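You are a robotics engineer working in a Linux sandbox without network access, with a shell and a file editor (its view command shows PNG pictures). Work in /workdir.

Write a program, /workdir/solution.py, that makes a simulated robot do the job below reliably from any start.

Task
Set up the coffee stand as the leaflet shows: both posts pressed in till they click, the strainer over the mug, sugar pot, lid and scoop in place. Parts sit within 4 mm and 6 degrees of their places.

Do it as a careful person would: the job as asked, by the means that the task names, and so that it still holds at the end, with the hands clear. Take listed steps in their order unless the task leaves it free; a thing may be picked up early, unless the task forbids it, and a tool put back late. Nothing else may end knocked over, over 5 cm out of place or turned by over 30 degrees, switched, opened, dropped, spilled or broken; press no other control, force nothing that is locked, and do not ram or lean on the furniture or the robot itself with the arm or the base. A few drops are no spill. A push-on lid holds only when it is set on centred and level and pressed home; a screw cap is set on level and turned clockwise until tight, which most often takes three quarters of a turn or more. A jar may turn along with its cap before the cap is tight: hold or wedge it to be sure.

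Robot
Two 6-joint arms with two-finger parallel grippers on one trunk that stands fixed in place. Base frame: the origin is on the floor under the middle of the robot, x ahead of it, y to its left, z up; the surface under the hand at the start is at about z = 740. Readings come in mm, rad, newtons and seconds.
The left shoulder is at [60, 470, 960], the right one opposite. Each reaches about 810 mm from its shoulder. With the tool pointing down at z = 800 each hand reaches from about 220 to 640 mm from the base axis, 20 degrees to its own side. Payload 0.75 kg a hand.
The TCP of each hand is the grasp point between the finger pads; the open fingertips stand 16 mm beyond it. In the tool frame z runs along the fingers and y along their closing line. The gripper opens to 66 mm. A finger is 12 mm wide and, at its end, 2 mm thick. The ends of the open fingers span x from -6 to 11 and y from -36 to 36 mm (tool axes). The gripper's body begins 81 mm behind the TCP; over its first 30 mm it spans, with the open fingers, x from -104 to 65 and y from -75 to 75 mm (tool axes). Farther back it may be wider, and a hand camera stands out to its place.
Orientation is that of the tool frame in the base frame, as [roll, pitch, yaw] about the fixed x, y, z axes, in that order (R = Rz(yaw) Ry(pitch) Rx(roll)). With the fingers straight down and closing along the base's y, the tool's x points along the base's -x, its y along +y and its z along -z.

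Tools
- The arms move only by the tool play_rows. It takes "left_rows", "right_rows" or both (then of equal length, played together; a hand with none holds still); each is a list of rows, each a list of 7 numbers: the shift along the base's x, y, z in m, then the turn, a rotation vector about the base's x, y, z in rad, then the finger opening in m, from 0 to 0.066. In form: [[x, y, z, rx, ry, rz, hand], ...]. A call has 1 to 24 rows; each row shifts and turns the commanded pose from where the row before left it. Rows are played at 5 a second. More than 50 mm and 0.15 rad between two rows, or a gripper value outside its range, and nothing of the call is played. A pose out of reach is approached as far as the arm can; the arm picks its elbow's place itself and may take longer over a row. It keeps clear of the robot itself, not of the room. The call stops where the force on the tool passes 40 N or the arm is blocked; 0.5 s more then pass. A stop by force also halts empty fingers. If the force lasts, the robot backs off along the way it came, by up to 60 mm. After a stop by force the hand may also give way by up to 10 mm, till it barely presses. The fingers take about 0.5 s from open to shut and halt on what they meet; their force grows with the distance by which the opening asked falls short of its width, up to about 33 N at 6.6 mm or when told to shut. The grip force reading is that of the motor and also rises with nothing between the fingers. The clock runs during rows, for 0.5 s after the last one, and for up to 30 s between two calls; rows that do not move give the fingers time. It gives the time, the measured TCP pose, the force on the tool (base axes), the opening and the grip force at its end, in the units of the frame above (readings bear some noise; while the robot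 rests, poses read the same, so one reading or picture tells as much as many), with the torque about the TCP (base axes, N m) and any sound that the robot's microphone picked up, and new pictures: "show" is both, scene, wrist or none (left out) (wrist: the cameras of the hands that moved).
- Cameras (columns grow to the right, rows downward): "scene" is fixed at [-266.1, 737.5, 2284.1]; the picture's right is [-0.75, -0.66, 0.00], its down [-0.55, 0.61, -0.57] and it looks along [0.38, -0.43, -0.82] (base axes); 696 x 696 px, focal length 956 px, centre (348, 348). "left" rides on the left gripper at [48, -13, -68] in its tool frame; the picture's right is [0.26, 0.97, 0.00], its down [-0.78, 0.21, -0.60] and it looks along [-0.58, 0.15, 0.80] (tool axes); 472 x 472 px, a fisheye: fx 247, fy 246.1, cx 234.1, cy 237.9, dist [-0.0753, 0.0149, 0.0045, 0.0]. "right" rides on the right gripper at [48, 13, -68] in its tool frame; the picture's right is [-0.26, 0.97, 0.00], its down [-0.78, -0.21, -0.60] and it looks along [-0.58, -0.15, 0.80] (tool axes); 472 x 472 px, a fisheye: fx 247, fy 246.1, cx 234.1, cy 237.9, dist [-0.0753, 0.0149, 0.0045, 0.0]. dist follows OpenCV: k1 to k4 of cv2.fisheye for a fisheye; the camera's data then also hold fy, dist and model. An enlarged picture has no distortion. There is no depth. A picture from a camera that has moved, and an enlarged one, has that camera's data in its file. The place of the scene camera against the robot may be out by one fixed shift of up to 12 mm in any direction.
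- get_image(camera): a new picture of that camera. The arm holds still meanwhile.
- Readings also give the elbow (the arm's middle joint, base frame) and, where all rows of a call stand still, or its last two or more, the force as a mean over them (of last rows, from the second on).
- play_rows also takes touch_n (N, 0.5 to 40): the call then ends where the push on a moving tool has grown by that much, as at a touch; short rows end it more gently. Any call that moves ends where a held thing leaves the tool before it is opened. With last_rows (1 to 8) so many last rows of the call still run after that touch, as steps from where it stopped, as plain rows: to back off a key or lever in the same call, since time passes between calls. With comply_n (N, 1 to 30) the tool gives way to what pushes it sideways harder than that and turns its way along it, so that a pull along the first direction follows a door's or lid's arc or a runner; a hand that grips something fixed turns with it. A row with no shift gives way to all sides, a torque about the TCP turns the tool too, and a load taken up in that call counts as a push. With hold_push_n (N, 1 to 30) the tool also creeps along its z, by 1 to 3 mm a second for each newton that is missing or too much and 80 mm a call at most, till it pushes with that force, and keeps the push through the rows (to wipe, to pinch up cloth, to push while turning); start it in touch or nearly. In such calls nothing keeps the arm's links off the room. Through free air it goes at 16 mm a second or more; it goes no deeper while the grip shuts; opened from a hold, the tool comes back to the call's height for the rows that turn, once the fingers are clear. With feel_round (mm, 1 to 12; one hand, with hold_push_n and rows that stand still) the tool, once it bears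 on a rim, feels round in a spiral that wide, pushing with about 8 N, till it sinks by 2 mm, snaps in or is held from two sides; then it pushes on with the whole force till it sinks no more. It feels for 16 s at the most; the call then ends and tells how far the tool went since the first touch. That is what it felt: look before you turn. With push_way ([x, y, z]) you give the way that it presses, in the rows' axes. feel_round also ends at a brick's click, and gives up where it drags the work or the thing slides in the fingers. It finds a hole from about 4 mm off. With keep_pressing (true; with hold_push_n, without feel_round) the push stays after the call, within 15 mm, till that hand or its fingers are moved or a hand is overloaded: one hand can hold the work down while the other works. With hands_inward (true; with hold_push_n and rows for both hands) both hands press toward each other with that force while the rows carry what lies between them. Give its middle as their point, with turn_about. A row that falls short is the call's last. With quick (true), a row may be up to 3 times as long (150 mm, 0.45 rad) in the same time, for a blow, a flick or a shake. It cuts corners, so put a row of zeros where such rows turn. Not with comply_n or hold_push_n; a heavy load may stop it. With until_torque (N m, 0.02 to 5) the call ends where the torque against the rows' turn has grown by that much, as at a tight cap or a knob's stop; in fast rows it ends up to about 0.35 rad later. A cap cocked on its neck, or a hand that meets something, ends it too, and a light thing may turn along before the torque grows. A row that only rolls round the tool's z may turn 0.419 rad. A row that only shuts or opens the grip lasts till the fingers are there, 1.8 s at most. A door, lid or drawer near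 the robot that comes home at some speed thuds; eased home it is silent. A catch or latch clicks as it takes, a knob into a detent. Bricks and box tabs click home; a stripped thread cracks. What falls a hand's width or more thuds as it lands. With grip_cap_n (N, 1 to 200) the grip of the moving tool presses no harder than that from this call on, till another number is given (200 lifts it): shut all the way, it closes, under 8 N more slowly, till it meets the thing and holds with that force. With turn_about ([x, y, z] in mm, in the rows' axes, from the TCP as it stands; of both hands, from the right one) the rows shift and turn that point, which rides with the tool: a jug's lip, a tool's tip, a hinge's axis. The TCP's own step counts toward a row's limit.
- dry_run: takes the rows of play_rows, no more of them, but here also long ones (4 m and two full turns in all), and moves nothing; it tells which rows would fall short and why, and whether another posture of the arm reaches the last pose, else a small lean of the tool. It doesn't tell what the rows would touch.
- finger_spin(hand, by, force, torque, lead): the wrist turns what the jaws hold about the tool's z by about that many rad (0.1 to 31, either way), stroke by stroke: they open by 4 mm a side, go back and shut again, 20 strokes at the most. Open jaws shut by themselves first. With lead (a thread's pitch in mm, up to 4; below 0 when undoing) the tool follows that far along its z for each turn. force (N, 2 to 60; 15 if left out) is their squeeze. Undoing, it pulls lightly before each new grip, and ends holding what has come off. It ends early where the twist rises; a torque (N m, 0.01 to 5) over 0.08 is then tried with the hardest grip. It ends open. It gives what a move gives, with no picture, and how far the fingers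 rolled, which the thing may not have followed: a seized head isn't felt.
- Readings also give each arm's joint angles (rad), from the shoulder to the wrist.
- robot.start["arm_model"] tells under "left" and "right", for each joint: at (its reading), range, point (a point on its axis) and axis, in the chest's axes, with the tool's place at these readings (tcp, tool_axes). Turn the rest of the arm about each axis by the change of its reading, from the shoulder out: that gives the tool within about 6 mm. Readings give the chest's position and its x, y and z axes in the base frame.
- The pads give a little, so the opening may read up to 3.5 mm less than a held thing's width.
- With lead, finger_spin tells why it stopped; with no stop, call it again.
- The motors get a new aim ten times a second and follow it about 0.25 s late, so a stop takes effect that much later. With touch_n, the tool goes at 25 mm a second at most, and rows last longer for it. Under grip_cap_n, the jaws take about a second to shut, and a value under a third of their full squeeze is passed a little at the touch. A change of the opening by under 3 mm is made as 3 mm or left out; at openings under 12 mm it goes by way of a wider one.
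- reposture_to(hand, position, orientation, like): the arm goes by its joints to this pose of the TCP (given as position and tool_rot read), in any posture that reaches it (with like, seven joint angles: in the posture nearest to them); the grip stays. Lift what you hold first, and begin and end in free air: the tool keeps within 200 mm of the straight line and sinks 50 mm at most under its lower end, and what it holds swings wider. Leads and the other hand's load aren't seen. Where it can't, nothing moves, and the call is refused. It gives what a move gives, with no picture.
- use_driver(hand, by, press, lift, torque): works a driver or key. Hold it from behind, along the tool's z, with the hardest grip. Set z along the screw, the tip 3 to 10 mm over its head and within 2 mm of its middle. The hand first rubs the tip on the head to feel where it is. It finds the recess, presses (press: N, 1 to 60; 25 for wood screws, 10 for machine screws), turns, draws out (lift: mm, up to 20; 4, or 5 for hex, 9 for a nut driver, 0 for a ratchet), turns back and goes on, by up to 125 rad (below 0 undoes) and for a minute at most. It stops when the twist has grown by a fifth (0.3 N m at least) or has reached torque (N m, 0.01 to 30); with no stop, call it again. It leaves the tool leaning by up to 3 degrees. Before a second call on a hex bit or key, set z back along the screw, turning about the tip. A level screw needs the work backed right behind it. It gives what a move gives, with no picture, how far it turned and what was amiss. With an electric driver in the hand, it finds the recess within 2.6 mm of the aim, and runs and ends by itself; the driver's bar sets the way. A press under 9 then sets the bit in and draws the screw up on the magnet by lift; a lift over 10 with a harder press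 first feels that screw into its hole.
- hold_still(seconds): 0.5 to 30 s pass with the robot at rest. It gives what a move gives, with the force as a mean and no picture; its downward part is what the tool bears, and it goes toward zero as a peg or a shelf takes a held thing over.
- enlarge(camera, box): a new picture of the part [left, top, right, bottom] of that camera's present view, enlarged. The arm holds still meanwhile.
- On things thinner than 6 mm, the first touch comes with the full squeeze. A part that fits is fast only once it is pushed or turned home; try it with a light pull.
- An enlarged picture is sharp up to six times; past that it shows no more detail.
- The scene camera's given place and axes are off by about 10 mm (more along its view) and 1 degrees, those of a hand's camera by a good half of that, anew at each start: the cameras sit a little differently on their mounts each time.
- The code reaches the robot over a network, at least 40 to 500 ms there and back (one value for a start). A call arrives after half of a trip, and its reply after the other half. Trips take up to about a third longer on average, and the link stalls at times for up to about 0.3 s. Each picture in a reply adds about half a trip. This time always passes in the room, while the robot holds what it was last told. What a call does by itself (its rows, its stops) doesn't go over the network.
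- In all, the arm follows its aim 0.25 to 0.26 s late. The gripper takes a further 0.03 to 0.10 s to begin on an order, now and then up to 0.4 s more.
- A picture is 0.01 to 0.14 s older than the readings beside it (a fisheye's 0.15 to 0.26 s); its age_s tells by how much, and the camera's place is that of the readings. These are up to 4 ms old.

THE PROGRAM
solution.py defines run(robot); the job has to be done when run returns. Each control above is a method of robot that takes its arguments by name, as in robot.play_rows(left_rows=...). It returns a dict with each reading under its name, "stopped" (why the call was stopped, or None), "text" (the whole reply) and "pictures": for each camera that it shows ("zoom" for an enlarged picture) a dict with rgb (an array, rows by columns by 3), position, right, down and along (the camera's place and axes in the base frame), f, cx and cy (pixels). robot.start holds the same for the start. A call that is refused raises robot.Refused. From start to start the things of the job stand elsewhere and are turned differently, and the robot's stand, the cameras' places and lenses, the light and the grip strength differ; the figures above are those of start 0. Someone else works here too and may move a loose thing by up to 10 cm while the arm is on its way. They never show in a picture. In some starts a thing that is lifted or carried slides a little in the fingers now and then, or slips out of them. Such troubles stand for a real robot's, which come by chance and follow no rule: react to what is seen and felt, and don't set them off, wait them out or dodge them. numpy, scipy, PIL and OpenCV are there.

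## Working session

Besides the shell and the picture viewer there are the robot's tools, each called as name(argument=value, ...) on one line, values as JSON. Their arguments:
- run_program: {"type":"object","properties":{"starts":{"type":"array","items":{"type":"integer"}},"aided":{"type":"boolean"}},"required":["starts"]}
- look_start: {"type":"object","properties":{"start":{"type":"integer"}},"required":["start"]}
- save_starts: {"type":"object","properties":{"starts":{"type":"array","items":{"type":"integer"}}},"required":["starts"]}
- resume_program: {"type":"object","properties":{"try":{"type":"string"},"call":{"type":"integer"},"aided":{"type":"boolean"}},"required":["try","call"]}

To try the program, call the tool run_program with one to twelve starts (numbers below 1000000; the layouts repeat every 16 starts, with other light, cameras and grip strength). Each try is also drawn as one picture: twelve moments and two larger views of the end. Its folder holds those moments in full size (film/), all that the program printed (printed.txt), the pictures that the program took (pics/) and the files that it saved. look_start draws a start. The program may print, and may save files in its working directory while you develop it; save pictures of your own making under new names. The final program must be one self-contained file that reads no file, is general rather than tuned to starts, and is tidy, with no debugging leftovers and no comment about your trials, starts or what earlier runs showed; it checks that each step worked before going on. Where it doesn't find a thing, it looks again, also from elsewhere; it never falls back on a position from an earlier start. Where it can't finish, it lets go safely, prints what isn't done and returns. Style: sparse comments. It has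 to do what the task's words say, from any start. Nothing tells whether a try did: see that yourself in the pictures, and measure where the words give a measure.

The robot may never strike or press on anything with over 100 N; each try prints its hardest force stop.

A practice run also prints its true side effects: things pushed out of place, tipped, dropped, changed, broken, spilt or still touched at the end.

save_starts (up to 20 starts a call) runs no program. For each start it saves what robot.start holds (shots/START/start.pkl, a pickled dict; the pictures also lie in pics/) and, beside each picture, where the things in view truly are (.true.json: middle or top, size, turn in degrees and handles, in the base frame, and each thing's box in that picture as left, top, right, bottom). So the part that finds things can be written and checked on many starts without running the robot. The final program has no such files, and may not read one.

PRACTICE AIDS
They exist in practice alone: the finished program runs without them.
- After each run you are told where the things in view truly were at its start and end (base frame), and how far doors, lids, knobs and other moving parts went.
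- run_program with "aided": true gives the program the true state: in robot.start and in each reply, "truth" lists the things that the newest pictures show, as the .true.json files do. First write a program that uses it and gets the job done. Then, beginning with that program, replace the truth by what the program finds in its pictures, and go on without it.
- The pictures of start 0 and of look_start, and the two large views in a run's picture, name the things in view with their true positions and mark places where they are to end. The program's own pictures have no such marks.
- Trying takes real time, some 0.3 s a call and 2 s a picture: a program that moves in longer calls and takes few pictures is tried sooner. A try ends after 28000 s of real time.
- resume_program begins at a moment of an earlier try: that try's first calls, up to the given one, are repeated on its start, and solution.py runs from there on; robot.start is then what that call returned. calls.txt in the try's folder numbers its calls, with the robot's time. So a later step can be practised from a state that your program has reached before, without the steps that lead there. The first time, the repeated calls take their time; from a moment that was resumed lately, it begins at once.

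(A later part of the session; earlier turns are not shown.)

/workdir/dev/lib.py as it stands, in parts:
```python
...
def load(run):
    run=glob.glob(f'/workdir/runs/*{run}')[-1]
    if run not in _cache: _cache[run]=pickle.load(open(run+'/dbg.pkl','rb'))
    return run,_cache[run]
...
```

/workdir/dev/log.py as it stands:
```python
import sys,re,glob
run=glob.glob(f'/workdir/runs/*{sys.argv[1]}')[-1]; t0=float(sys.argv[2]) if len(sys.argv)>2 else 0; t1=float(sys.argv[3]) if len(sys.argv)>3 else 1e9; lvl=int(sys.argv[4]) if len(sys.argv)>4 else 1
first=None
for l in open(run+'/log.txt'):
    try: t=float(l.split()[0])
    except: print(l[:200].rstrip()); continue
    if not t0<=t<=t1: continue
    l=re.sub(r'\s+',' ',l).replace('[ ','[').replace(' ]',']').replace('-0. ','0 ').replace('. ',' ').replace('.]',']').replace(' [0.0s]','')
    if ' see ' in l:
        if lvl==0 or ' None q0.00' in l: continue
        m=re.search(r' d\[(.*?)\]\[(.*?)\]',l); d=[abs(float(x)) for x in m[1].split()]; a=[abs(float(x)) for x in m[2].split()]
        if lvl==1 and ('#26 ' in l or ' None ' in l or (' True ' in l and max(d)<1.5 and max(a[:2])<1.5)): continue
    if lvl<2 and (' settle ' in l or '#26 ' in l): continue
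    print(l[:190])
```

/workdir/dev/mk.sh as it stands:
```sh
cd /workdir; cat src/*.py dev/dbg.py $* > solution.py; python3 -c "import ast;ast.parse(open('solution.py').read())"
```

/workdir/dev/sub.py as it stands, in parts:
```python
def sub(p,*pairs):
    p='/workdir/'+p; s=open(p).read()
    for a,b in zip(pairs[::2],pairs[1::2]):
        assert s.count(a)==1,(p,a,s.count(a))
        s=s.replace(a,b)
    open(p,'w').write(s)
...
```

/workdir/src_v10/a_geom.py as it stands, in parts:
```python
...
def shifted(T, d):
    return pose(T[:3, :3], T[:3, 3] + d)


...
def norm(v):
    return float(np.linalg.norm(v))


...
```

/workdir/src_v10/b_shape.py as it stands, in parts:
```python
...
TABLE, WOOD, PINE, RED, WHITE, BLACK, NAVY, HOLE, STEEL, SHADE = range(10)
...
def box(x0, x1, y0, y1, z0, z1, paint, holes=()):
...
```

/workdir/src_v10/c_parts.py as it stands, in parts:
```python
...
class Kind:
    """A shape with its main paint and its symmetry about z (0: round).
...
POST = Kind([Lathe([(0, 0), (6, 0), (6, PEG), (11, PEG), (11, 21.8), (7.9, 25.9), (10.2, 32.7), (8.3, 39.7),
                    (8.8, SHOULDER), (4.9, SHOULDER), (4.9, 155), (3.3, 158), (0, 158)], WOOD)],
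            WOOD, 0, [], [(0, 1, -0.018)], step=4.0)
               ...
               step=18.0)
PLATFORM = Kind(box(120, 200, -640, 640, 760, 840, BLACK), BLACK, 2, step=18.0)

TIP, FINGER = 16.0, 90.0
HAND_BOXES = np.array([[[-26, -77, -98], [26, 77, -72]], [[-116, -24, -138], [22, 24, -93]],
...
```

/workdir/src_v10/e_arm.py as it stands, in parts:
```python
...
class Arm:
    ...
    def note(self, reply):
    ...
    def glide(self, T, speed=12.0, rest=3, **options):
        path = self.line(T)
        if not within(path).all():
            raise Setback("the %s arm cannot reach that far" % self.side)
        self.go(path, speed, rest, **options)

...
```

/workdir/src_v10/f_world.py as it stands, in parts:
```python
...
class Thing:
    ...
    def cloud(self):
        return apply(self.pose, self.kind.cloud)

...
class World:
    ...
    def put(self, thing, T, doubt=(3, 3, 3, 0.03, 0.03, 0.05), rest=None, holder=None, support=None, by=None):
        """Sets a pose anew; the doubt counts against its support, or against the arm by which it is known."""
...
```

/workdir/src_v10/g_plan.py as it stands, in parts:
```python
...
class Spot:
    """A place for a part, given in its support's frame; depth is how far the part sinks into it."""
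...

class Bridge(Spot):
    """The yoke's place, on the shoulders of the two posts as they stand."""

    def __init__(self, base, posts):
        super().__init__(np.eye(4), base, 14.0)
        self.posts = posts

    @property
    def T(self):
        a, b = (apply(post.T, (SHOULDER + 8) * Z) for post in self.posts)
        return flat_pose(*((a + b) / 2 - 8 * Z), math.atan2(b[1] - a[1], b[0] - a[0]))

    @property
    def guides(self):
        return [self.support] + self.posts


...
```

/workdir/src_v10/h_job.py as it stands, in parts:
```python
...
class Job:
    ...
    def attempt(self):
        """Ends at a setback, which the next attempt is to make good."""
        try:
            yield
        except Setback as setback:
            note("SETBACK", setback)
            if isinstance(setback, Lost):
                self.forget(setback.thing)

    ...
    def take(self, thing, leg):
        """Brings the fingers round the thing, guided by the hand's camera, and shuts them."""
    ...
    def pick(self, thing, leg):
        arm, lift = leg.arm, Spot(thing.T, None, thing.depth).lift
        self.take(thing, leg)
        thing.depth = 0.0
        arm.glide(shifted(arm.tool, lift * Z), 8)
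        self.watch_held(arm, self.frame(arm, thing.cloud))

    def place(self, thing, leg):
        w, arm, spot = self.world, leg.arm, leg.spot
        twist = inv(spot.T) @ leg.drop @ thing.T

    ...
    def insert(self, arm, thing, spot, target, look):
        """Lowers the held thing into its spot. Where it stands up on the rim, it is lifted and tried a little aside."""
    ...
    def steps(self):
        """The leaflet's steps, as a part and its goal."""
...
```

View /tmp/a.png

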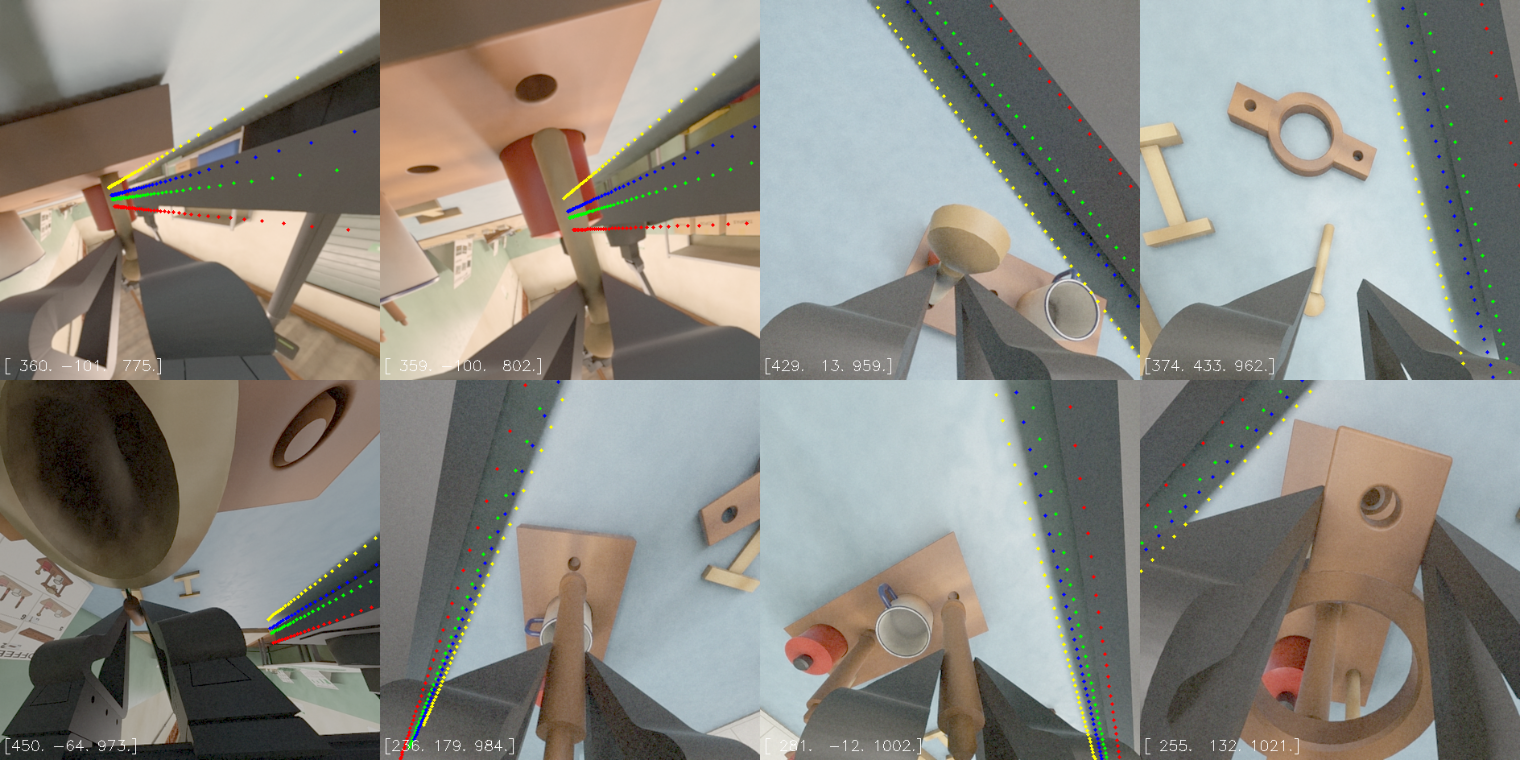

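```bash
cd /workdir; cat dev/build.py; cat dev/sub.py; grep -n "^X\b\|^X,\| X, Y" src/a_geom.py; grep -n "def shifted" -A4 src/a_geom.py; grep -n "Spot(thing\.\(pose\|T\)" src/*.py; sed -n 1,30p src/c_parts.py
```

```text
import glob,re,ast,sys,collections
s=''.join(open(f).read() for f in sorted(glob.glob('/workdir/src/*.py')))
s='\n'.join(l for l in s.split('\n') if not l.endswith('# dbg') and not l.lstrip().startswith('note('))
t=ast.parse(s)
used=collections.Counter()
for n in ast.walk(t):
    if isinstance(n,ast.Name) and isinstance(n.ctx,ast.Load): used[n.id]+=1
    if isinstance(n,ast.Attribute) and isinstance(n.ctx,ast.Load): used[n.attr]+=1
for n in ast.walk(t):
    names=[]
    if isinstance(n,(ast.FunctionDef,ast.ClassDef)): names=[n.name]
    if isinstance(n,ast.Name) and isinstance(n.ctx,ast.Store): names=[n.id]
    if isinstance(n,ast.Attribute) and isinstance(n.ctx,ast.Store): names=[n.attr]
    if isinstance(n,ast.alias): names=[n.name]
    for x in names:
        if not used[x] and x not in('_','run') and not x.startswith('__'): print('unused',x,getattr(n,'lineno',0))
    if isinstance(n,ast.FunctionDef):
        loads={m.id for m in ast.walk(n) if isinstance(m,ast.Name) and isinstance(m.ctx,ast.Load)}
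        for x in [a.arg for a in n.args.args]+[m.id for m in ast.walk(n) if isinstance(m,ast.Name) and isinstance(m.ctx,ast.Store)]:
            if x not in loads and x not in('_','self'): print('unused local',n.name,x)
open(sys.argv[1],'w').write(s); print(len(s.split('\n')),'lines, longest',max(map(len,s.split('\n'))))
def sub(p,*pairs):
    p='/workdir/'+p; s=open(p).read()
    for a,b in zip(pairs[::2],pairs[1::2]):
        assert s.count(a)==1,(p,a,s.count(a))
        s=s.replace(a,b)
    open(p,'w').write(s)
def cut(p,a,b,new):
    p='/workdir/'+p; s=open(p).read(); assert s.count(a)==1,(a,s.count(a)); i=s.index(a); j=s.index(b,i+1) if b else len(s)
    open(p,'w').write(s[:i]+new+s[j:])
16:X, Y, Z = np.eye(3)
60:def shifted(T, d):
61-    return pose(T[:3, :3], T[:3, 3] + d)
62-
63-
64-def nudged(T, x):
src/g_plan.py:406:    spots = [Spot(thing.pose, None, thing.depth)] + goals + stops
src/h_job.py:111:            thing.last = Spot(thing.pose)
src/h_job.py:235:        arm, lift = leg.arm, Spot(thing.T, None, thing.depth).lift


# ---------------------------------------------------------------- the parts

TABLE_Z = 740.0
FEET, BASE_TOP, RECESS, PEG, SCOOP_HOLE = 3.0, 24.0, 6.0, 14.0, 16.0
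MUG_SPOT, POT_SPOT, SCOOP_SPOT, POST_SPOTS = (-35, 0), (80, -18), (85, 36), ((-93, 0), (23, 0))
POT_TOP, LID_PLUG, SHOULDER, YOKE_TOP, BEAKER_TOP, BLOCK_TOP = 46.0, 5.9, 144.0, 12.0, 80.0, 22.0
BLOCK_SPOTS, SOCK = (-60, 0, 60), 60.0


def tipped(tilt, way=90):
    return rot_z(way * DEG) @ rot_y(tilt * DEG)[:, 2]


class Kind:
    """A shape with its main paint and its symmetry about z (0: round).

    Given by the axis that points up are its rests on the table, the further ones in which a fall may leave it,
    and the brinks from which it topples into a better one."""

    def __init__(self, shape, paint, fold, rests=(Z,), falls=(), brinks=(), step=5.0, handle=False):
        self.shape, self.paint, self.fold, self.handle = shape, paint, fold, shape[1:] if handle else []
        self.cloud = np.vstack([apply(part.at, part.surface(step)) for part in shape])
        self.mid = (self.cloud.min(0) + self.cloud.max(0)) / 2
        self.radius = np.linalg.norm(self.cloud - self.mid, axis=1).max()
        self.hull = self.cloud[ConvexHull(self.cloud).vertices]
        self.rests, self.falls, self.brinks = ([self.laid(unit(up)) for up in ups] for ups in (rests, falls, brinks))
        self.leanings = [self.laid(tipped(tilt, way)) for tilt in range(15, 180, 30)
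                         for way in range(0, 360 // fold if fold else 1, 90 if abs(tilt - 90) > 60 else 60)]
```

```bash
cd /workdir; python3 - <<'E'
import sys; sys.path.insert(0,'dev')
from sub import *
sub('src/c_parts.py','''PLATFORM = Kind(box(120, 200, -640, 640, 760, 840, BLACK), BLACK, 2, step=18.0)
''','''PLATFORM = Kind(box(120, 200, -640, 640, 760, 840, BLACK), BLACK, 2, step=18.0)
OVERHANG = 190.0
''')
sub('src/g_plan.py','''class Bridge(Spot):''','''class Start(Spot):
    """Where a thing is now. What lies under the overhang of the robot's platform has to be drawn out before it is lifted."""

    def __init__(self, thing):
        super().__init__(thing.pose, None, thing.depth)
        self.under = 0.0 if thing.depth else max(0.0, OVERHANG - thing.cloud[:, 0].min())

    @property
    def exit(self):
        return self.lift * Z + (self.under + 20 if self.under else 0) * X


class Bridge(Spot):''','spots = [Spot(thing.pose, None, thing.depth)] + goals','spots = [Start(thing)] + goals')
sub('src/h_job.py','''        arm, lift = leg.arm, Spot(thing.T, None, thing.depth).lift
        self.take(thing, leg)
        thing.depth = 0.0
        arm.glide(shifted(arm.tool, lift * Z), 8)
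''','''        self.take(thing, leg)
        arm, T, start = leg.arm, leg.arm.tool, Start(thing)
        thing.depth = 0.0
        if start.under:
            arm.glide(shifted(T, start.under * X + 5 * Z), 8)
            note("  drawn out", start.under, thing.cloud.min(0))
        arm.glide(shifted(T, start.exit), 8)
''','''            note("SETBACK", setback)
''','''            note("SETBACK", setback)
            print("Setback:", setback)
''')
E
grep -n "\.depth" src/f_world.py; grep -n "def pose" -B1 -A4 src/f_world.py;  grep -n "def cloud" -B1 -A4 src/f_world.py; sh dev/mk.sh
```

```text
18:        self.support, self.seat, self.depth, self.grip = None, None, 0.0, None
106:            play = 0.06 if thing.kind is SCOOP and thing.depth == PEG else 0.01
390:            thing.depth = spot.depth
432:        self.strainer.depth = SOCK
560:        thing.depth = spot.depth if spot else min(buried, SOCK) * (buried > 12 and rest is None)
22-    @property
23:    def pose(self):
24-        return self.holder.tool @ self.T if self.holder else self.T
25-
26-    @property
27-    def middle(self):
30-    @property
31:    def cloud(self):
32-        return apply(self.pose, self.kind.cloud)
33-
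34-    @property
35-    def done(self):
```

run_program(starts=[204], aided=true)

```text
start 204: the program ran to its end; ended at 824 s after 386 calls; force stops 0; side effects: none; picture: runs/029_start204/film.png
truly, at the start (base frame, mm): stand base middle [447.0, -73.0, 752.0], turned 151.0 degrees; coffee scoop middle [688.0, 222.0, 746.0], turned -146.0 degrees; enamel mug middle [467.0, -308.0, 768.0], turned 137.0 degrees; sugar pot middle [558.0, -481.0, 763.0], turned -17.0 degrees; sugar pot lid middle [351.0, -360.0, 753.0], turned -46.0 degrees; ring yoke middle [319.0, 152.0, 746.0], turned 11.0 degrees; flannel strainer middle [591.0, -279.0, 796.0], turned 5.0 degrees; turned post middle [576.0, 217.0, 827.0], turned -97.0 degrees; yoke rest middle [465.0, 200.0, 746.0], turned -90.0 degrees; strainer beaker middle [589.0, -256.0, 780.0], turned -65.0 degrees; peg block middle [576.0, 217.0, 751.0], turned -97.0 degrees
truly, at the end (base frame, mm): stand base middle [447.0, -73.0, 752.0], turned 152.0 degrees; coffee scoop middle [355.0, -65.0, 800.0], turned 152.0 degrees; enamel mug middle [482.0, -80.0, 786.0], turned 152.0 degrees; sugar pot middle [385.0, -18.0, 781.0], turned -130.0 degrees; sugar pot lid middle [385.0, -18.0, 811.0], turned -130.0 degrees; ring yoke middle [479.0, -91.0, 900.0], turned 152.0 degrees; flannel strainer middle [489.0, -70.0, 883.0], turned 153.0 degrees; turned post middle [427.0, -62.0, 829.0], turned -149.0 degrees; turned post middle [529.0, -118.0, 829.0], turned -69.0 degrees
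Setback: the left arm cannot reach that far
130 mug; 199 pot; 270 lid; 488 scoop; 561 post_b; 625 post_a; 701 yoke; 795 strainer;
```

```bash
cd /workdir; python3 dev/log.py 029_start204 620 702 0; grep " see yoke" runs/029_start204/log.txt | sed 's/  */ /g' | cut -c1-170 | awk '$1>620' | head -8; python3 dev/final.py 029
```

```text
 621.2 #289 grip 33.2 -> 33.4 f[-2.3 3.7 -0.7] 
 625.1 #291 ===== post_a 
 625.1 #291 PLAN yoke left cost1.1 w32 gc0.1 lean35>35 to base[478.1 -88.8 894.2] [0.3s] 
 650.6 #303 at [0.3 -0.6 -0.5] [2.8 -1.6 2.3] 
 652.8 #304 grip 0 -> 31.2 f[-0.7 1.5 4] 
 655.5 #306 PLAN yoke left cost0.4 w32 gc0.0 lean36>36 to base[478.5 -88.7 894.2] 
 685.8 #319 stair 5.3 [-0.2 -0.1] 
 687.7 #320 stair 3.8 [-0.7 -0.1] 
 691.1 #322 entry -3.6 [0.8 -0.8] [-5 7.7 -0.9] 
 693.7 #323 down -0.3 [1.3 -3.1 3.5] 
 695.0 #325 seen [1.7 -0.7 0.3 0 -0.6 178.9] 
 698.0 #326 grip 48.0 -> 48.3 f[-0.4 0.3 -0.9] 
 701.2 #328 ===== yoke 
 701.2 #328 PLAN strainer right cost1.3 w11.9 gc0.4 lean38>38 to yoke[479.9 -89.5 905.5] [0.6s] 
 631.6 #294 see yoke p294 True q0.90 c270 d[-1.5 -0.6 0.7][-0.2 0.1 -0. ] err[-2.9 0.6 -0.5] true[319.0, 152.0, 746.0] yaw11/11 tilt0/0
 635.6 #296 see yoke p296 True q0.89 c554 d[-1. -0.5 -0. ][0. 0.1 0. ] err[-3.3 0.4 -0.6] true[319.0, 152.0, 746.0] yaw11/11 tilt0/0
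 643.7 #300 see yoke p300 True q0.85 c592 d[-0.2 -0.1 0.3][ 0.1 0. -0. ] err[-3.5 0.3 -0.3] true[319.0, 152.0, 746.0] yaw11/11 tilt0/0
 655.5 #306 see yoke* p306 True q0.94 c448 d[ 0.1 -0.3 0.1][-0.1 -0. 0.3] err[-2.7 0.9 -0.4] true[317.0, 152.0, 768.0] yaw11/12 tilt0/0
 667.2 #309 see yoke* p309 True q0.89 c212 d[-0.2 0.1 -0.1][ 0.1 0.1 -0. ] err[2.5 1.7 0.7] true[476.0, -89.0, 957.0] yaw152/152 tilt1/1
 667.2 #310 see yoke* p310 True q0.87 c416 d[-0.1 0.1 -0.1][0. 0.1 0. ] err[ 1.7 1.2 -0.3] true[476.0, -89.0, 957.0] yaw152/152 tilt1/1
 672.1 #312 see yoke* p312 True q0.89 c208 d[-0. 0. -0.][ 0. 0. -0.] err[ 1.5 1.5 -0.9] true[498.0, -51.0, 935.0] yaw152/152 tilt1/0
 676.4 #314 see yoke* p314 True q0.89 c207 d[-0. -0. 0.][ 0. 0. -0.] err[ 1.4 0.9 -0.2] true[456.0, -127.0, 937.0] yaw152/152 tilt0/0
029_start204 OK  mug 0.8 pot 1.6 lid 1.6 scoop 0.1 post 0.4 post 1.3 yoke 1.9 strai 2.0[-1.1 1.6]
```

```bash
cd /workdir; ls dev; cat dev/resume.py 2>/dev/null; sed -n 375,445p src/f_world.py
```

```text
base.py
build.py
bundle.py
dbg.py
droop.py
drop.py
e1.py
e2.py
e3.py
e4.py
e5.py
e6.py
e7.py
ev.sh
final.py
final_025.py
fing.py
fitshape.py
fric.py
grips.sh
kin0.py
lib.py
log.py
mk.sh
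mont.py
noise.py
only_scoop.py
only_survey.py
plans.sh
rect.py
resurvey.py
shapefit.py
shapes0.py
sol_012.py
sol_013.py
sub.py
t_basebottom.py
t_fall.py
t_flip.py
t_hand.py
t_hand2.py
t_hand3.py
t_leaf.py
t_mug.py
t_plan.py
t_refit.py
t_replay.py
t_replay1.py
t_resid.py
t_survey.py
t_swing.py
t_way.py
t_why.py
            if thing.kind.handle:
                self.aim_handle(thing, views)
        return bool(found)

    def trusts(self, view, thing):
        """A view that is hardly calibrated yet has to show most of the thing, or the fit may slide along an edge."""
        if np.trace(self.predict(view, thing)[2][:3, :3]) < 12 ** 2:
            return True
        fit = self.match(view, thing)
        return fit.quality > 0.8 and fit.length > 3.5 * thing.kind.radius

    def find_seated(self, thing, views, spots):
        """Tries each of the spots for the thing, and takes it to be in the one that fits best."""
        def seat(spot):
            self.put(thing, spot.T, (1, 1, 1, 0.02, 0.02, 0.1), support=spot.support)
            thing.depth = spot.depth
            fits = [self.match(view, thing) for view in views]
            return sum(f.quality * f.cover for f in fits) / (10 + sum(f.cover for f in fits))

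        with self.supposing():
            scores = [seat(spot) for spot in spots]
        note("  seated", thing.name, np.round(scores, 2).tolist())
        if max(scores, default=0) > 0.62:
            seat(spots[np.argmax(scores)])
        return max(scores, default=0) > 0.62

    def sockets(self, *supports):
        """The free holes of the peg block and of the base that take a post."""
        spots = [Spot(flat_pose(x, 0, BLOCK_TOP - PEG), self.block, PEG) for x in BLOCK_SPOTS]
        spots += [Spot(flat_pose(*hole, BASE_TOP - PEG), self.base, PEG, 0.5) for hole in POST_SPOTS]
        feet = [thing.T[:3, 3] for thing in self.known() if thing.kind in (POST, SCOOP) and not thing.holder]
        return [spot for spot in spots if spot.support in supports and spot.support.T is not None
                and all(norm(spot.T[:3, 3] - foot) > 15 for foot in feet)]

    def look_for(self, thing, views, near=None, least=1.0):
        """Searches the views for a thing that lies as things of its kind do at first."""
        if thing is self.leaflet:
            return self.find_leaflet(views)
        if thing.astray and thing.rest is None:
            return False
        if thing.kind is POST:
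            return self.find_seated(thing, views, self.sockets(self.block))
        if thing is self.strainer:
            return self.find_in_beaker(views, near, least)
        return self.find(thing, views, thing.kind.rests[0], near, least, (8, 8, 8, 0.15, 0.15, 0.2) if thing is self.yoke else LYING)

    def find_in_beaker(self, views, near, least):
        """The beaker's bare steel hardly shows, so it is found by the strainer that hangs in it."""
        self.beaker.T, before = None, self.beaker.T
        found = self.find(self.strainer, views, HANGING, near, least)
        self.beaker.T = before
        if found:
            self.hang_strainer()
        return found

    def hang_strainer(self):
        self.put(self.beaker, flat_pose(*self.strainer.T[:2, 3], TABLE_Z))
        self.strainer.depth = SOCK

    def find_all(self, views):
        """Searches the views for all that is not known yet, the big things first."""
        for thing in (self.base, self.leaflet, self.block, self.post_a, self.post_b, self.yoke, self.strainer, self.pot,
                      self.lid, self.mug, self.rest, self.scoop):
            if thing.T is None:
                self.look_for(thing, views)

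    def find_leaflet(self, views):
        """Tries the tent card at all places along the back of the table, for where blue gives way to its white face."""
        def contrast(place, gap):
            rim = [((-130, y, 0), (0.44, 0, 0.9), -X) for y in range(-195, 196, 26)]
            rim += [((130 * (u - 1), 210 * side, 266 * u), -side * Y, side * Y) for u in (0.05, 0.15, 0.3) for side in (1, -1)]
```

```bash
cd /workdir; cat > dev/under.py <<'E'

_run2 = run
def run(robot):
    robot.start['pictures'] = {s: robot.get_image(camera=s)['pictures'][s] for s in ('left', 'right')}
    _run2(robot)
_survey = Job.survey
def _sv(j):
    _survey(j); w = j.world
    w.post_a.T = w.post_b.T = None
    for thing, goal in j.steps():
        if thing is w.yoke: break
        thing.goal = goal
        w.put(thing, goal.T, (1, 1, 1, 0.02, 0.02, 0.1), support=goal.support); thing.depth = goal.depth
        thing.fast = thing.kind is POST; thing.checked = True
Job.survey = _sv
E
sed -n 8,45p src/f_world.py; sh dev/mk.sh dev/under.py
```

```text
HANGING = pose(p=(0, 0, TABLE_Z + BEAKER_TOP))
TABLE_TONE = np.array([122, 153, 167])


class Thing:
    """A part or an obstacle. T is its pose in the room or, while it is held, in the tool's frame."""

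    def __init__(self, name, kind, slot):
        self.name, self.kind, self.slot = name, kind, slice(slot, slot + 6)
        self.T, self.rest, self.holder = None, None, None
        self.support, self.seat, self.depth, self.grip = None, None, 0.0, None
        self.last, self.goal, self.quality = None, None, 0.0
        self.fast, self.astray, self.tight, self.checked = False, False, False, False

    @property
    def pose(self):
        return self.holder.tool @ self.T if self.holder else self.T

    @property
    def middle(self):
        return apply(self.pose, self.kind.mid)

    @property
    def cloud(self):
        return apply(self.pose, self.kind.cloud)

    @property
    def done(self):
        """Once a close look has checked the place, the rougher looks from afar count only if they differ much."""
        limits = (6, 7) if self.fast or self.checked else (3.5, 5.5)
        return bool(self.goal) and self.goal.holds(self, *limits) and self.fast == self.goal.clicks

    @property
    def snug(self):
        return self.done and self.goal.holds(self, 2.7 if self.kind is STRAINER else 6, 3.5)

    def level(self):
        """Lays it on its rest, which fixes its height and tilt."""
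```

resume_program(try="025_start204", call=303, aided=true)

```text
start 204: the program ran to its end; ended at 951 s after 126 calls; force stops 0; side effects: none; picture: runs/030_start204/film.png
truly, at the start (base frame, mm): stand base middle [447.0, -73.0, 752.0], turned 151.0 degrees; coffee scoop middle [688.0, 222.0, 746.0], turned -146.0 degrees; enamel mug middle [467.0, -308.0, 768.0], turned 137.0 degrees; sugar pot middle [558.0, -481.0, 763.0], turned -17.0 degrees; sugar pot lid middle [351.0, -360.0, 753.0], turned -46.0 degrees; ring yoke middle [319.0, 152.0, 746.0], turned 11.0 degrees; flannel strainer middle [591.0, -279.0, 796.0], turned 5.0 degrees; turned post middle [576.0, 217.0, 827.0], turned -97.0 degrees; yoke rest middle [465.0, 200.0, 746.0], turned -90.0 degrees; strainer beaker middle [589.0, -256.0, 780.0], turned -65.0 degrees; peg block middle [576.0, 217.0, 751.0], turned -97.0 degrees
truly, at the end (base frame, mm): stand base middle [447.0, -72.0, 752.0], turned 151.0 degrees; coffee scoop middle [355.0, -63.0, 800.0], turned 151.0 degrees; enamel mug middle [483.0, -80.0, 786.0], turned 152.0 degrees; sugar pot middle [385.0, -17.0, 781.0], turned -112.0 degrees; sugar pot lid middle [384.0, -17.0, 811.0], turned -136.0 degrees; ring yoke middle [477.0, -88.0, 900.0], turned 151.0 degrees; flannel strainer middle [489.0, -66.0, 883.0], turned 151.0 degrees; turned post middle [427.0, -61.0, 829.0], turned -154.0 degrees; turned post middle [529.0, -116.0, 829.0], turned -68.0 degrees
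834 yoke; 923 strainer;
```

```bash
cd /workdir; python3 dev/log.py 030_start204 740 835 0; grep " see yoke" runs/030_start204/log.txt | sed 's/  */ /g' | cut -c1-170 | awk '$1>740' | head -9; python3 dev/final.py 030
```

```text
 757.4 #34 at [1.2 -0.1 -0.8] [-4.6 3.8 2.5] 
 759.5 #35 grip 0 -> 31.2 f[-5.5 4.3 3.5] 
 762.4 #36 drawn out 28.9 [189.8 140.3 745] 
 765.2 #38 PLAN yoke left cost0.4 w32 gc0.0 lean35>40 to base[477.9 -86.4 894.3] 
 800.1 #51 stair 3.0 [-0.5 0.6] 
 802.0 #52 stair 3.1 [-0.3 -0.4] 
 806.3 #54 entry -0.4 [0.8 -1.5] [-2.8 4.6 0.6] 
 815.3 #59 stair 6.6 [0.2 0.3] 
 817.4 #60 stair 2.7 [0.8 0.8] 
 820.5 #62 stair 3.2 [-0.1 -1.1] 
 822.8 #63 entry -3.1 [-1 -0.3] [-1.6 3.1 1.8] 
 825.3 #64 down 0.0 [2.6 -3.7 2.7] 
 826.6 #66 SLIP yoke [0.2 -0.2 1 -0.6 -0.9 -0.1] 0.50 0.88 
 826.6 #66 seen [0.6 0.2 0.9 -0.4 -0.9 -0.1] 
 830.8 #67 grip 48.0 -> 48.3 f[4 -7.1 -0.2] 
 833.9 #69 ===== yoke 
 833.9 #69 PLAN strainer right cost1.4 w11.9 gc0.4 lean38>38 to yoke[480.6 -86.7 905.4] [0.5s] 
 744.6 #28 see yoke p28 True q0.89 c221 d[-0.7 -1.2 0.1][-1.2 -0.3 0.1] err[-1.7 1.2 0.1] true[241.0, 178.0, 746.0] yaw11/11 tilt0/0
 748.5 #30 see yoke p30 True q0.84 c512 d[-1.5 -0.3 -0.1][-0.1 0.2 -0. ] err[-2.1 0.9 0.1] true[241.0, 178.0, 746.0] yaw11/11 tilt0/0
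 754.6 #33 see yoke p33 True q0.81 c581 d[-0.3 -0.3 0.2][-0. -0.1 -0. ] err[-2.3 0.6 0.4] true[241.0, 178.0, 746.0] yaw11/11 tilt0/0
 765.2 #38 see yoke* p38 True q0.91 c438 d[ 1.2 0.6 -4.4][ 1.3 -4.5 -0.3] err[-1.7 1.5 0.2] true[291.0, 178.0, 766.0] yaw11/11 tilt5/5
 776.5 #41 see yoke* p41 True q0.82 c206 d[-0.2 0.1 -0.1][ 0.1 0.1 -0. ] err[4.5 3.3 3.1] true[471.0, -90.0, 957.0] yaw151/152 tilt0/0
 776.5 #42 see yoke* p42 True q0.81 c401 d[-0.1 0. -0.1][0. 0.1 0. ] err[ 3.3 2.5 -0.2] true[471.0, -90.0, 958.0] yaw151/152 tilt0/0
 783.0 #44 see yoke* p44 True q0.84 c205 d[-0.1 0. -0. ][ 0. 0. -0.] err[ 2.9 2.5 -0.3] true[453.0, -128.0, 938.0] yaw151/152 tilt0/0
 788.0 #46 see yoke* p46 True q0.84 c208 d[-0.1 0. -0. ][ 0. 0. -0.] err[2.1 2. 0.3] true[499.0, -47.0, 936.0] yaw151/152 tilt0/0
 791.5 #48 see yoke* p48 True q0.84 c424 d[-0. 0. -0.][0. 0. 0.] err[ 2.8 1.9 -0.4] true[476.0, -86.0, 937.0] yaw151/152 tilt0/0
030_start204 OK  mug 0.7 pot 0.9 lid 1.8 scoop 0.8 post 0.2 post 1.3 yoke 1.1 strai 2.0[1.2 -1.6]
```

```bash
cd /workdir; cat > dev/knocks.py <<'E'
import sys,glob,pickle,os,numpy as np
N={'stand base':'base','coffee scoop':'scoop','enamel mug':'mug','sugar pot':'pot','sugar pot lid':'lid','ring yoke':'yoke','flannel strainer':'strainer','turned post':'post','strainer beaker':'beaker','yoke rest':'rest','peg block':'block'}
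for pat in sys.argv[1:]:
  for r in sorted(glob.glob(f'/workdir/runs/{pat}*')):
    if not os.path.exists(r+'/dbg.pkl'): continue
    last={}; out=[]; holding=[]
    log=[l.split() for l in open(r+'/log.txt') if ' PLAN ' in l and l[:7].strip()[:1].isdigit()]
    for i,(n,k,rep,p) in enumerate(pickle.load(open(r+'/dbg.pkl','rb'))['replies']):
        cur=[l[3] for l in log if int(l[1][1:])<=i][-1:] or ['-']
        for t in rep.get('truth') or []:
            nm=N.get(t['name'],'leaflet' if 'leaflet' in t['name'] else None)
            if not nm or nm=='post': continue
            c=np.array(t['centre'],float)
            if nm in last and nm!=cur[0] and not(nm in('mug','pot','lid','scoop','yoke','strainer') and last[nm][4]==nm):
                c0,y0,t0,i0,_=last[nm]; d=np.linalg.norm(c-c0); dy=abs((t['yaw']-y0+180)%360-180)*(nm not in('pot','lid','beaker'))
                if d>4 or dy>4 or abs(t['tilt']-t0)>3: out.append(f"{nm}@{i0}-{i+1}({cur[0]}) {d:.0f}mm {dy:.0f}d t{t['tilt']}")
            last[nm]=(c,t['yaw'],t['tilt'],i+1,cur[0])
    if out: print(r.split('/')[-1],'; '.join(out))
E
python3 dev/knocks.py 018 019 022 023 024 029 030
```

```text
018_start48 yoke@281-282(strainer) 2mm 1d t4
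018_start55 yoke@296-297(strainer) 2mm 0d t1; yoke@299-300(strainer) 4mm 0d t0; strainer@372-373(yoke) 26mm 1d t0; strainer@374-375(yoke) 31mm 2d t0; strainer@377-378(yoke) 36mm 0d t1; strainer@385-386(yoke) 6mm 1d t2; strainer@386-387(yoke) 5mm 1d t1; strainer@388-389(yoke) 6mm 0d t1; strainer@391-392(yoke) 4mm 0d t1; strainer@392-393(yoke) 9mm 0d t1; strainer@395-396(yoke) 5mm 0d t1; strainer@398-399(yoke) 5mm 0d t1; strainer@400-401(yoke) 12mm 0d t0; strainer@401-402(yoke) 4mm 0d t1; strainer@406-407(yoke) 6mm 0d t0; strainer@407-408(yoke) 7mm 0d t6; strainer@423-424(yoke) 29mm 0d t7; strainer@425-426(yoke) 26mm 1d t0; strainer@428-429(yoke) 41mm 1d t1; strainer@430-431(yoke) 4mm 0d t0; strainer@431-432(yoke) 4mm 0d t1; strainer@435-436(yoke) 10mm 0d t1; strainer@437-438(yoke) 5mm 0d t0; strainer@438-439(yoke) 5mm 0d t0; strainer@442-443(yoke) 10mm 0d t1; strainer@445-446(yoke) 5mm 0d t1; strainer@446-447(yoke) 5mm 0d t1; strainer@450-451(yoke) 9mm 0d t0; strainer@455-456(yoke) 7mm 0d t0; strainer@457-458(yoke) 6mm 1d t0; strainer@459-460(yoke) 4mm 0d t0; strainer@462-463(yoke) 4mm 0d t0; strainer@463-464(yoke) 9mm 0d t1; strainer@470-471(yoke) 10mm 1d t1; strainer@473-474(yoke) 5mm 0d t0; strainer@476-477(yoke) 5mm 0d t0; strainer@478-479(yoke) 11mm 0d t1; strainer@479-480(yoke) 6mm 0d t2; strainer@481-482(yoke) 6mm 0d t1; strainer@482-483(yoke) 7mm 0d t0; strainer@486-487(yoke) 11mm 0d t2; strainer@487-488(yoke) 13mm 0d t2; strainer@488-489(yoke) 22mm 0d t0; strainer@491-492(yoke) 38mm 1d t1; strainer@494-495(yoke) 6mm 1d t1; strainer@497-498(yoke) 7mm 0d t1; strainer@502-503(yoke) 5mm 0d t0; strainer@503-504(yoke) 8mm 0d t1; strainer@504-505(yoke) 5mm 1d t1; strainer@506-507(yoke) 7mm 0d t1; strainer@510-511(yoke) 9mm 0d t1; strainer@511-512(yoke) 4mm 0d t1; strainer@513-514(yoke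) 5mm 0d t1; strainer@518-519(yoke) 6mm 0d t0; strainer@519-520(yoke) 5mm 0d t0; strainer@521-522(yoke) 6mm 0d t1; strainer@524-525(yoke) 5mm 0d t0; strainer@525-526(yoke) 11mm 0d t1; strainer@526-527(yoke) 4mm 0d t0; strainer@533-534(yoke) 11mm 0d t1; strainer@534-535(yoke) 7mm 0d t1; strainer@540-541(yoke) 7mm 0d t1; strainer@541-542(yoke) 8mm 0d t1; strainer@543-544(yoke) 4mm 0d t1; strainer@544-545(yoke) 5mm 0d t0; strainer@547-548(yoke) 4mm 0d t1; strainer@548-549(yoke) 8mm 0d t2; strainer@549-550(yoke) 8mm 0d t1; strainer@550-551(yoke) 244mm 95d t1; strainer@551-552(yoke) 66mm 0d t1; strainer@554-555(yoke) 17mm 2d t10; strainer@560-561(yoke) 2mm 1d t19; strainer@561-562(yoke) 13mm 8d t40; strainer@562-563(yoke) 4mm 2d t43; strainer@564-565(yoke) 6mm 2d t55; strainer@578-579(yoke) 11mm 1d t30; strainer@580-581(yoke) 289mm 94d t2; strainer@584-585(yoke) 36mm 0d t2; strainer@585-586(yoke) 6mm 0d t1; strainer@587-588(yoke) 7mm 0d t2; strainer@590-591(yoke) 6mm 0d t2; strainer@591-592(yoke) 7mm 1d t2; strainer@594-595(yoke) 8mm 0d t5; strainer@597-598(yoke) 6mm 0d t2; strainer@602-603(yoke) 7mm 0d t2; strainer@605-606(yoke) 5mm 0d t1; strainer@609-610(yoke) 7mm 0d t1; strainer@610-611(yoke) 6mm 1d t1; strainer@612-613(yoke) 6mm 0d t1; strainer@616-617(yoke) 11mm 0d t1; strainer@619-620(yoke) 6mm 0d t1; strainer@622-623(yoke) 4mm 0d t1; strainer@624-625(yoke) 9mm 0d t1; strainer@627-628(yoke) 5mm 0d t0; strainer@630-631(yoke) 5mm 0d t0; strainer@631-632(yoke) 7mm 0d t1; strainer@632-633(yoke) 5mm 0d t1; strainer@637-638(yoke) 4mm 0d t0; strainer@638-639(yoke) 9mm 0d t1; strainer@639-640(yoke) 6mm 1d t0; strainer@641-642(yoke) 7mm 0d t1; strainer@642-643(yoke) 5mm 0d t1; strainer@645-646(yoke) 4mm 0d t1; strainer@646-647(yoke) 10mm 0d t1; strainer@647-648(yoke) 15mm 0d t1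; strainer@648-649(yoke) 21mm 1d t1; strainer@651-652(yoke) 33mm 0d t0; strainer@653-654(yoke) 4mm 0d t0; strainer@654-655(yoke) 7mm 0d t1; strainer@656-657(yoke) 5mm 0d t1; strainer@657-658(yoke) 6mm 0d t1; strainer@660-661(yoke) 10mm 0d t5; strainer@663-664(yoke) 4mm 0d t2; strainer@667-668(yoke) 7mm 0d t2; strainer@670-671(yoke) 4mm 1d t1; strainer@674-675(yoke) 11mm 0d t0; strainer@676-677(yoke) 7mm 0d t1; strainer@679-680(yoke) 5mm 0d t1; strainer@680-681(yoke) 11mm 0d t1; strainer@683-684(yoke) 8mm 0d t1; strainer@686-687(yoke) 5mm 1d t1; strainer@687-688(yoke) 8mm 1d t5; strainer@716-717(yoke) 31mm 0d t6; strainer@718-719(yoke) 20mm 0d t1; strainer@721-722(yoke) 34mm 0d t1; strainer@724-725(yoke) 4mm 0d t1; strainer@727-728(yoke) 11mm 1d t1; strainer@729-730(yoke) 7mm 0d t0; strainer@732-733(yoke) 5mm 1d t1; strainer@733-734(yoke) 5mm 0d t5; strainer@753-754(yoke) 25mm 0d t6; strainer@755-756(yoke) 241mm 96d t4; strainer@756-757(yoke) 125mm 0d t4; strainer@759-760(yoke) 17mm 2d t25; strainer@767-768(yoke) 15mm 12d t44
018_start61 yoke@483-484(strainer) 1mm 0d t4; yoke@486-487(strainer) 1mm 0d t0
019_start67 lid@150-151(post_a) 24mm 0d t0
019_start68 yoke@354-355(strainer) 2mm 0d t6; yoke@357-358(strainer) 1mm 0d t0
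019_start70 scoop@319-320(post_a) 4mm 1d t0
019_start72 scoop@138-139(post_a) 83mm 12d t90
019_start77 scoop@259-260(post_b) 19mm 4d t90
019_start78 scoop@224-225(post_a) 45mm 33d t90; scoop@225-226(post_a) 11mm 7d t90
022_start80 yoke@303-304(strainer) 2mm 0d t4; yoke@306-307(strainer) 1mm 0d t0
022_start88 scoop@140-141(post_a) 82mm 36d t90
023_start100 yoke@684-685(strainer) 4mm 0d t0; yoke@685-686(strainer) 4mm 0d t0; lid@688-689(strainer) 4mm 0d t3; yoke@688-689(strainer) 6mm 0d t0; mug@693-694(strainer) 4mm 0d t0; lid@693-694(strainer) 4mm 0d t0; yoke@693-694(strainer) 8mm 0d t0
023_start103 yoke@329-330(strainer) 1mm 0d t4; yoke@333-334(strainer) 1mm 0d t0
023_start111 yoke@406-407(strainer) 1mm 0d t4
023_start99 lid@139-140(post_b) 24mm 0d t0
024_start100 yoke@451-452(strainer) 1mm 0d t0
024_start152 scoop@240-241(post_a) 85mm 46d t90
024_start153 yoke@352-353(strainer) 1mm 0d t4; yoke@356-357(strainer) 1mm 0d t0
024_start99 yoke@389-390(strainer) 1mm 0d t4; yoke@393-394(strainer) 1mm 0d t0
029_start204 yoke@373-374(strainer) 1mm 0d t0
```

```bash
cd /workdir; cp -r src src_v11; sh dev/mk.sh
```

```text
(no output)
```

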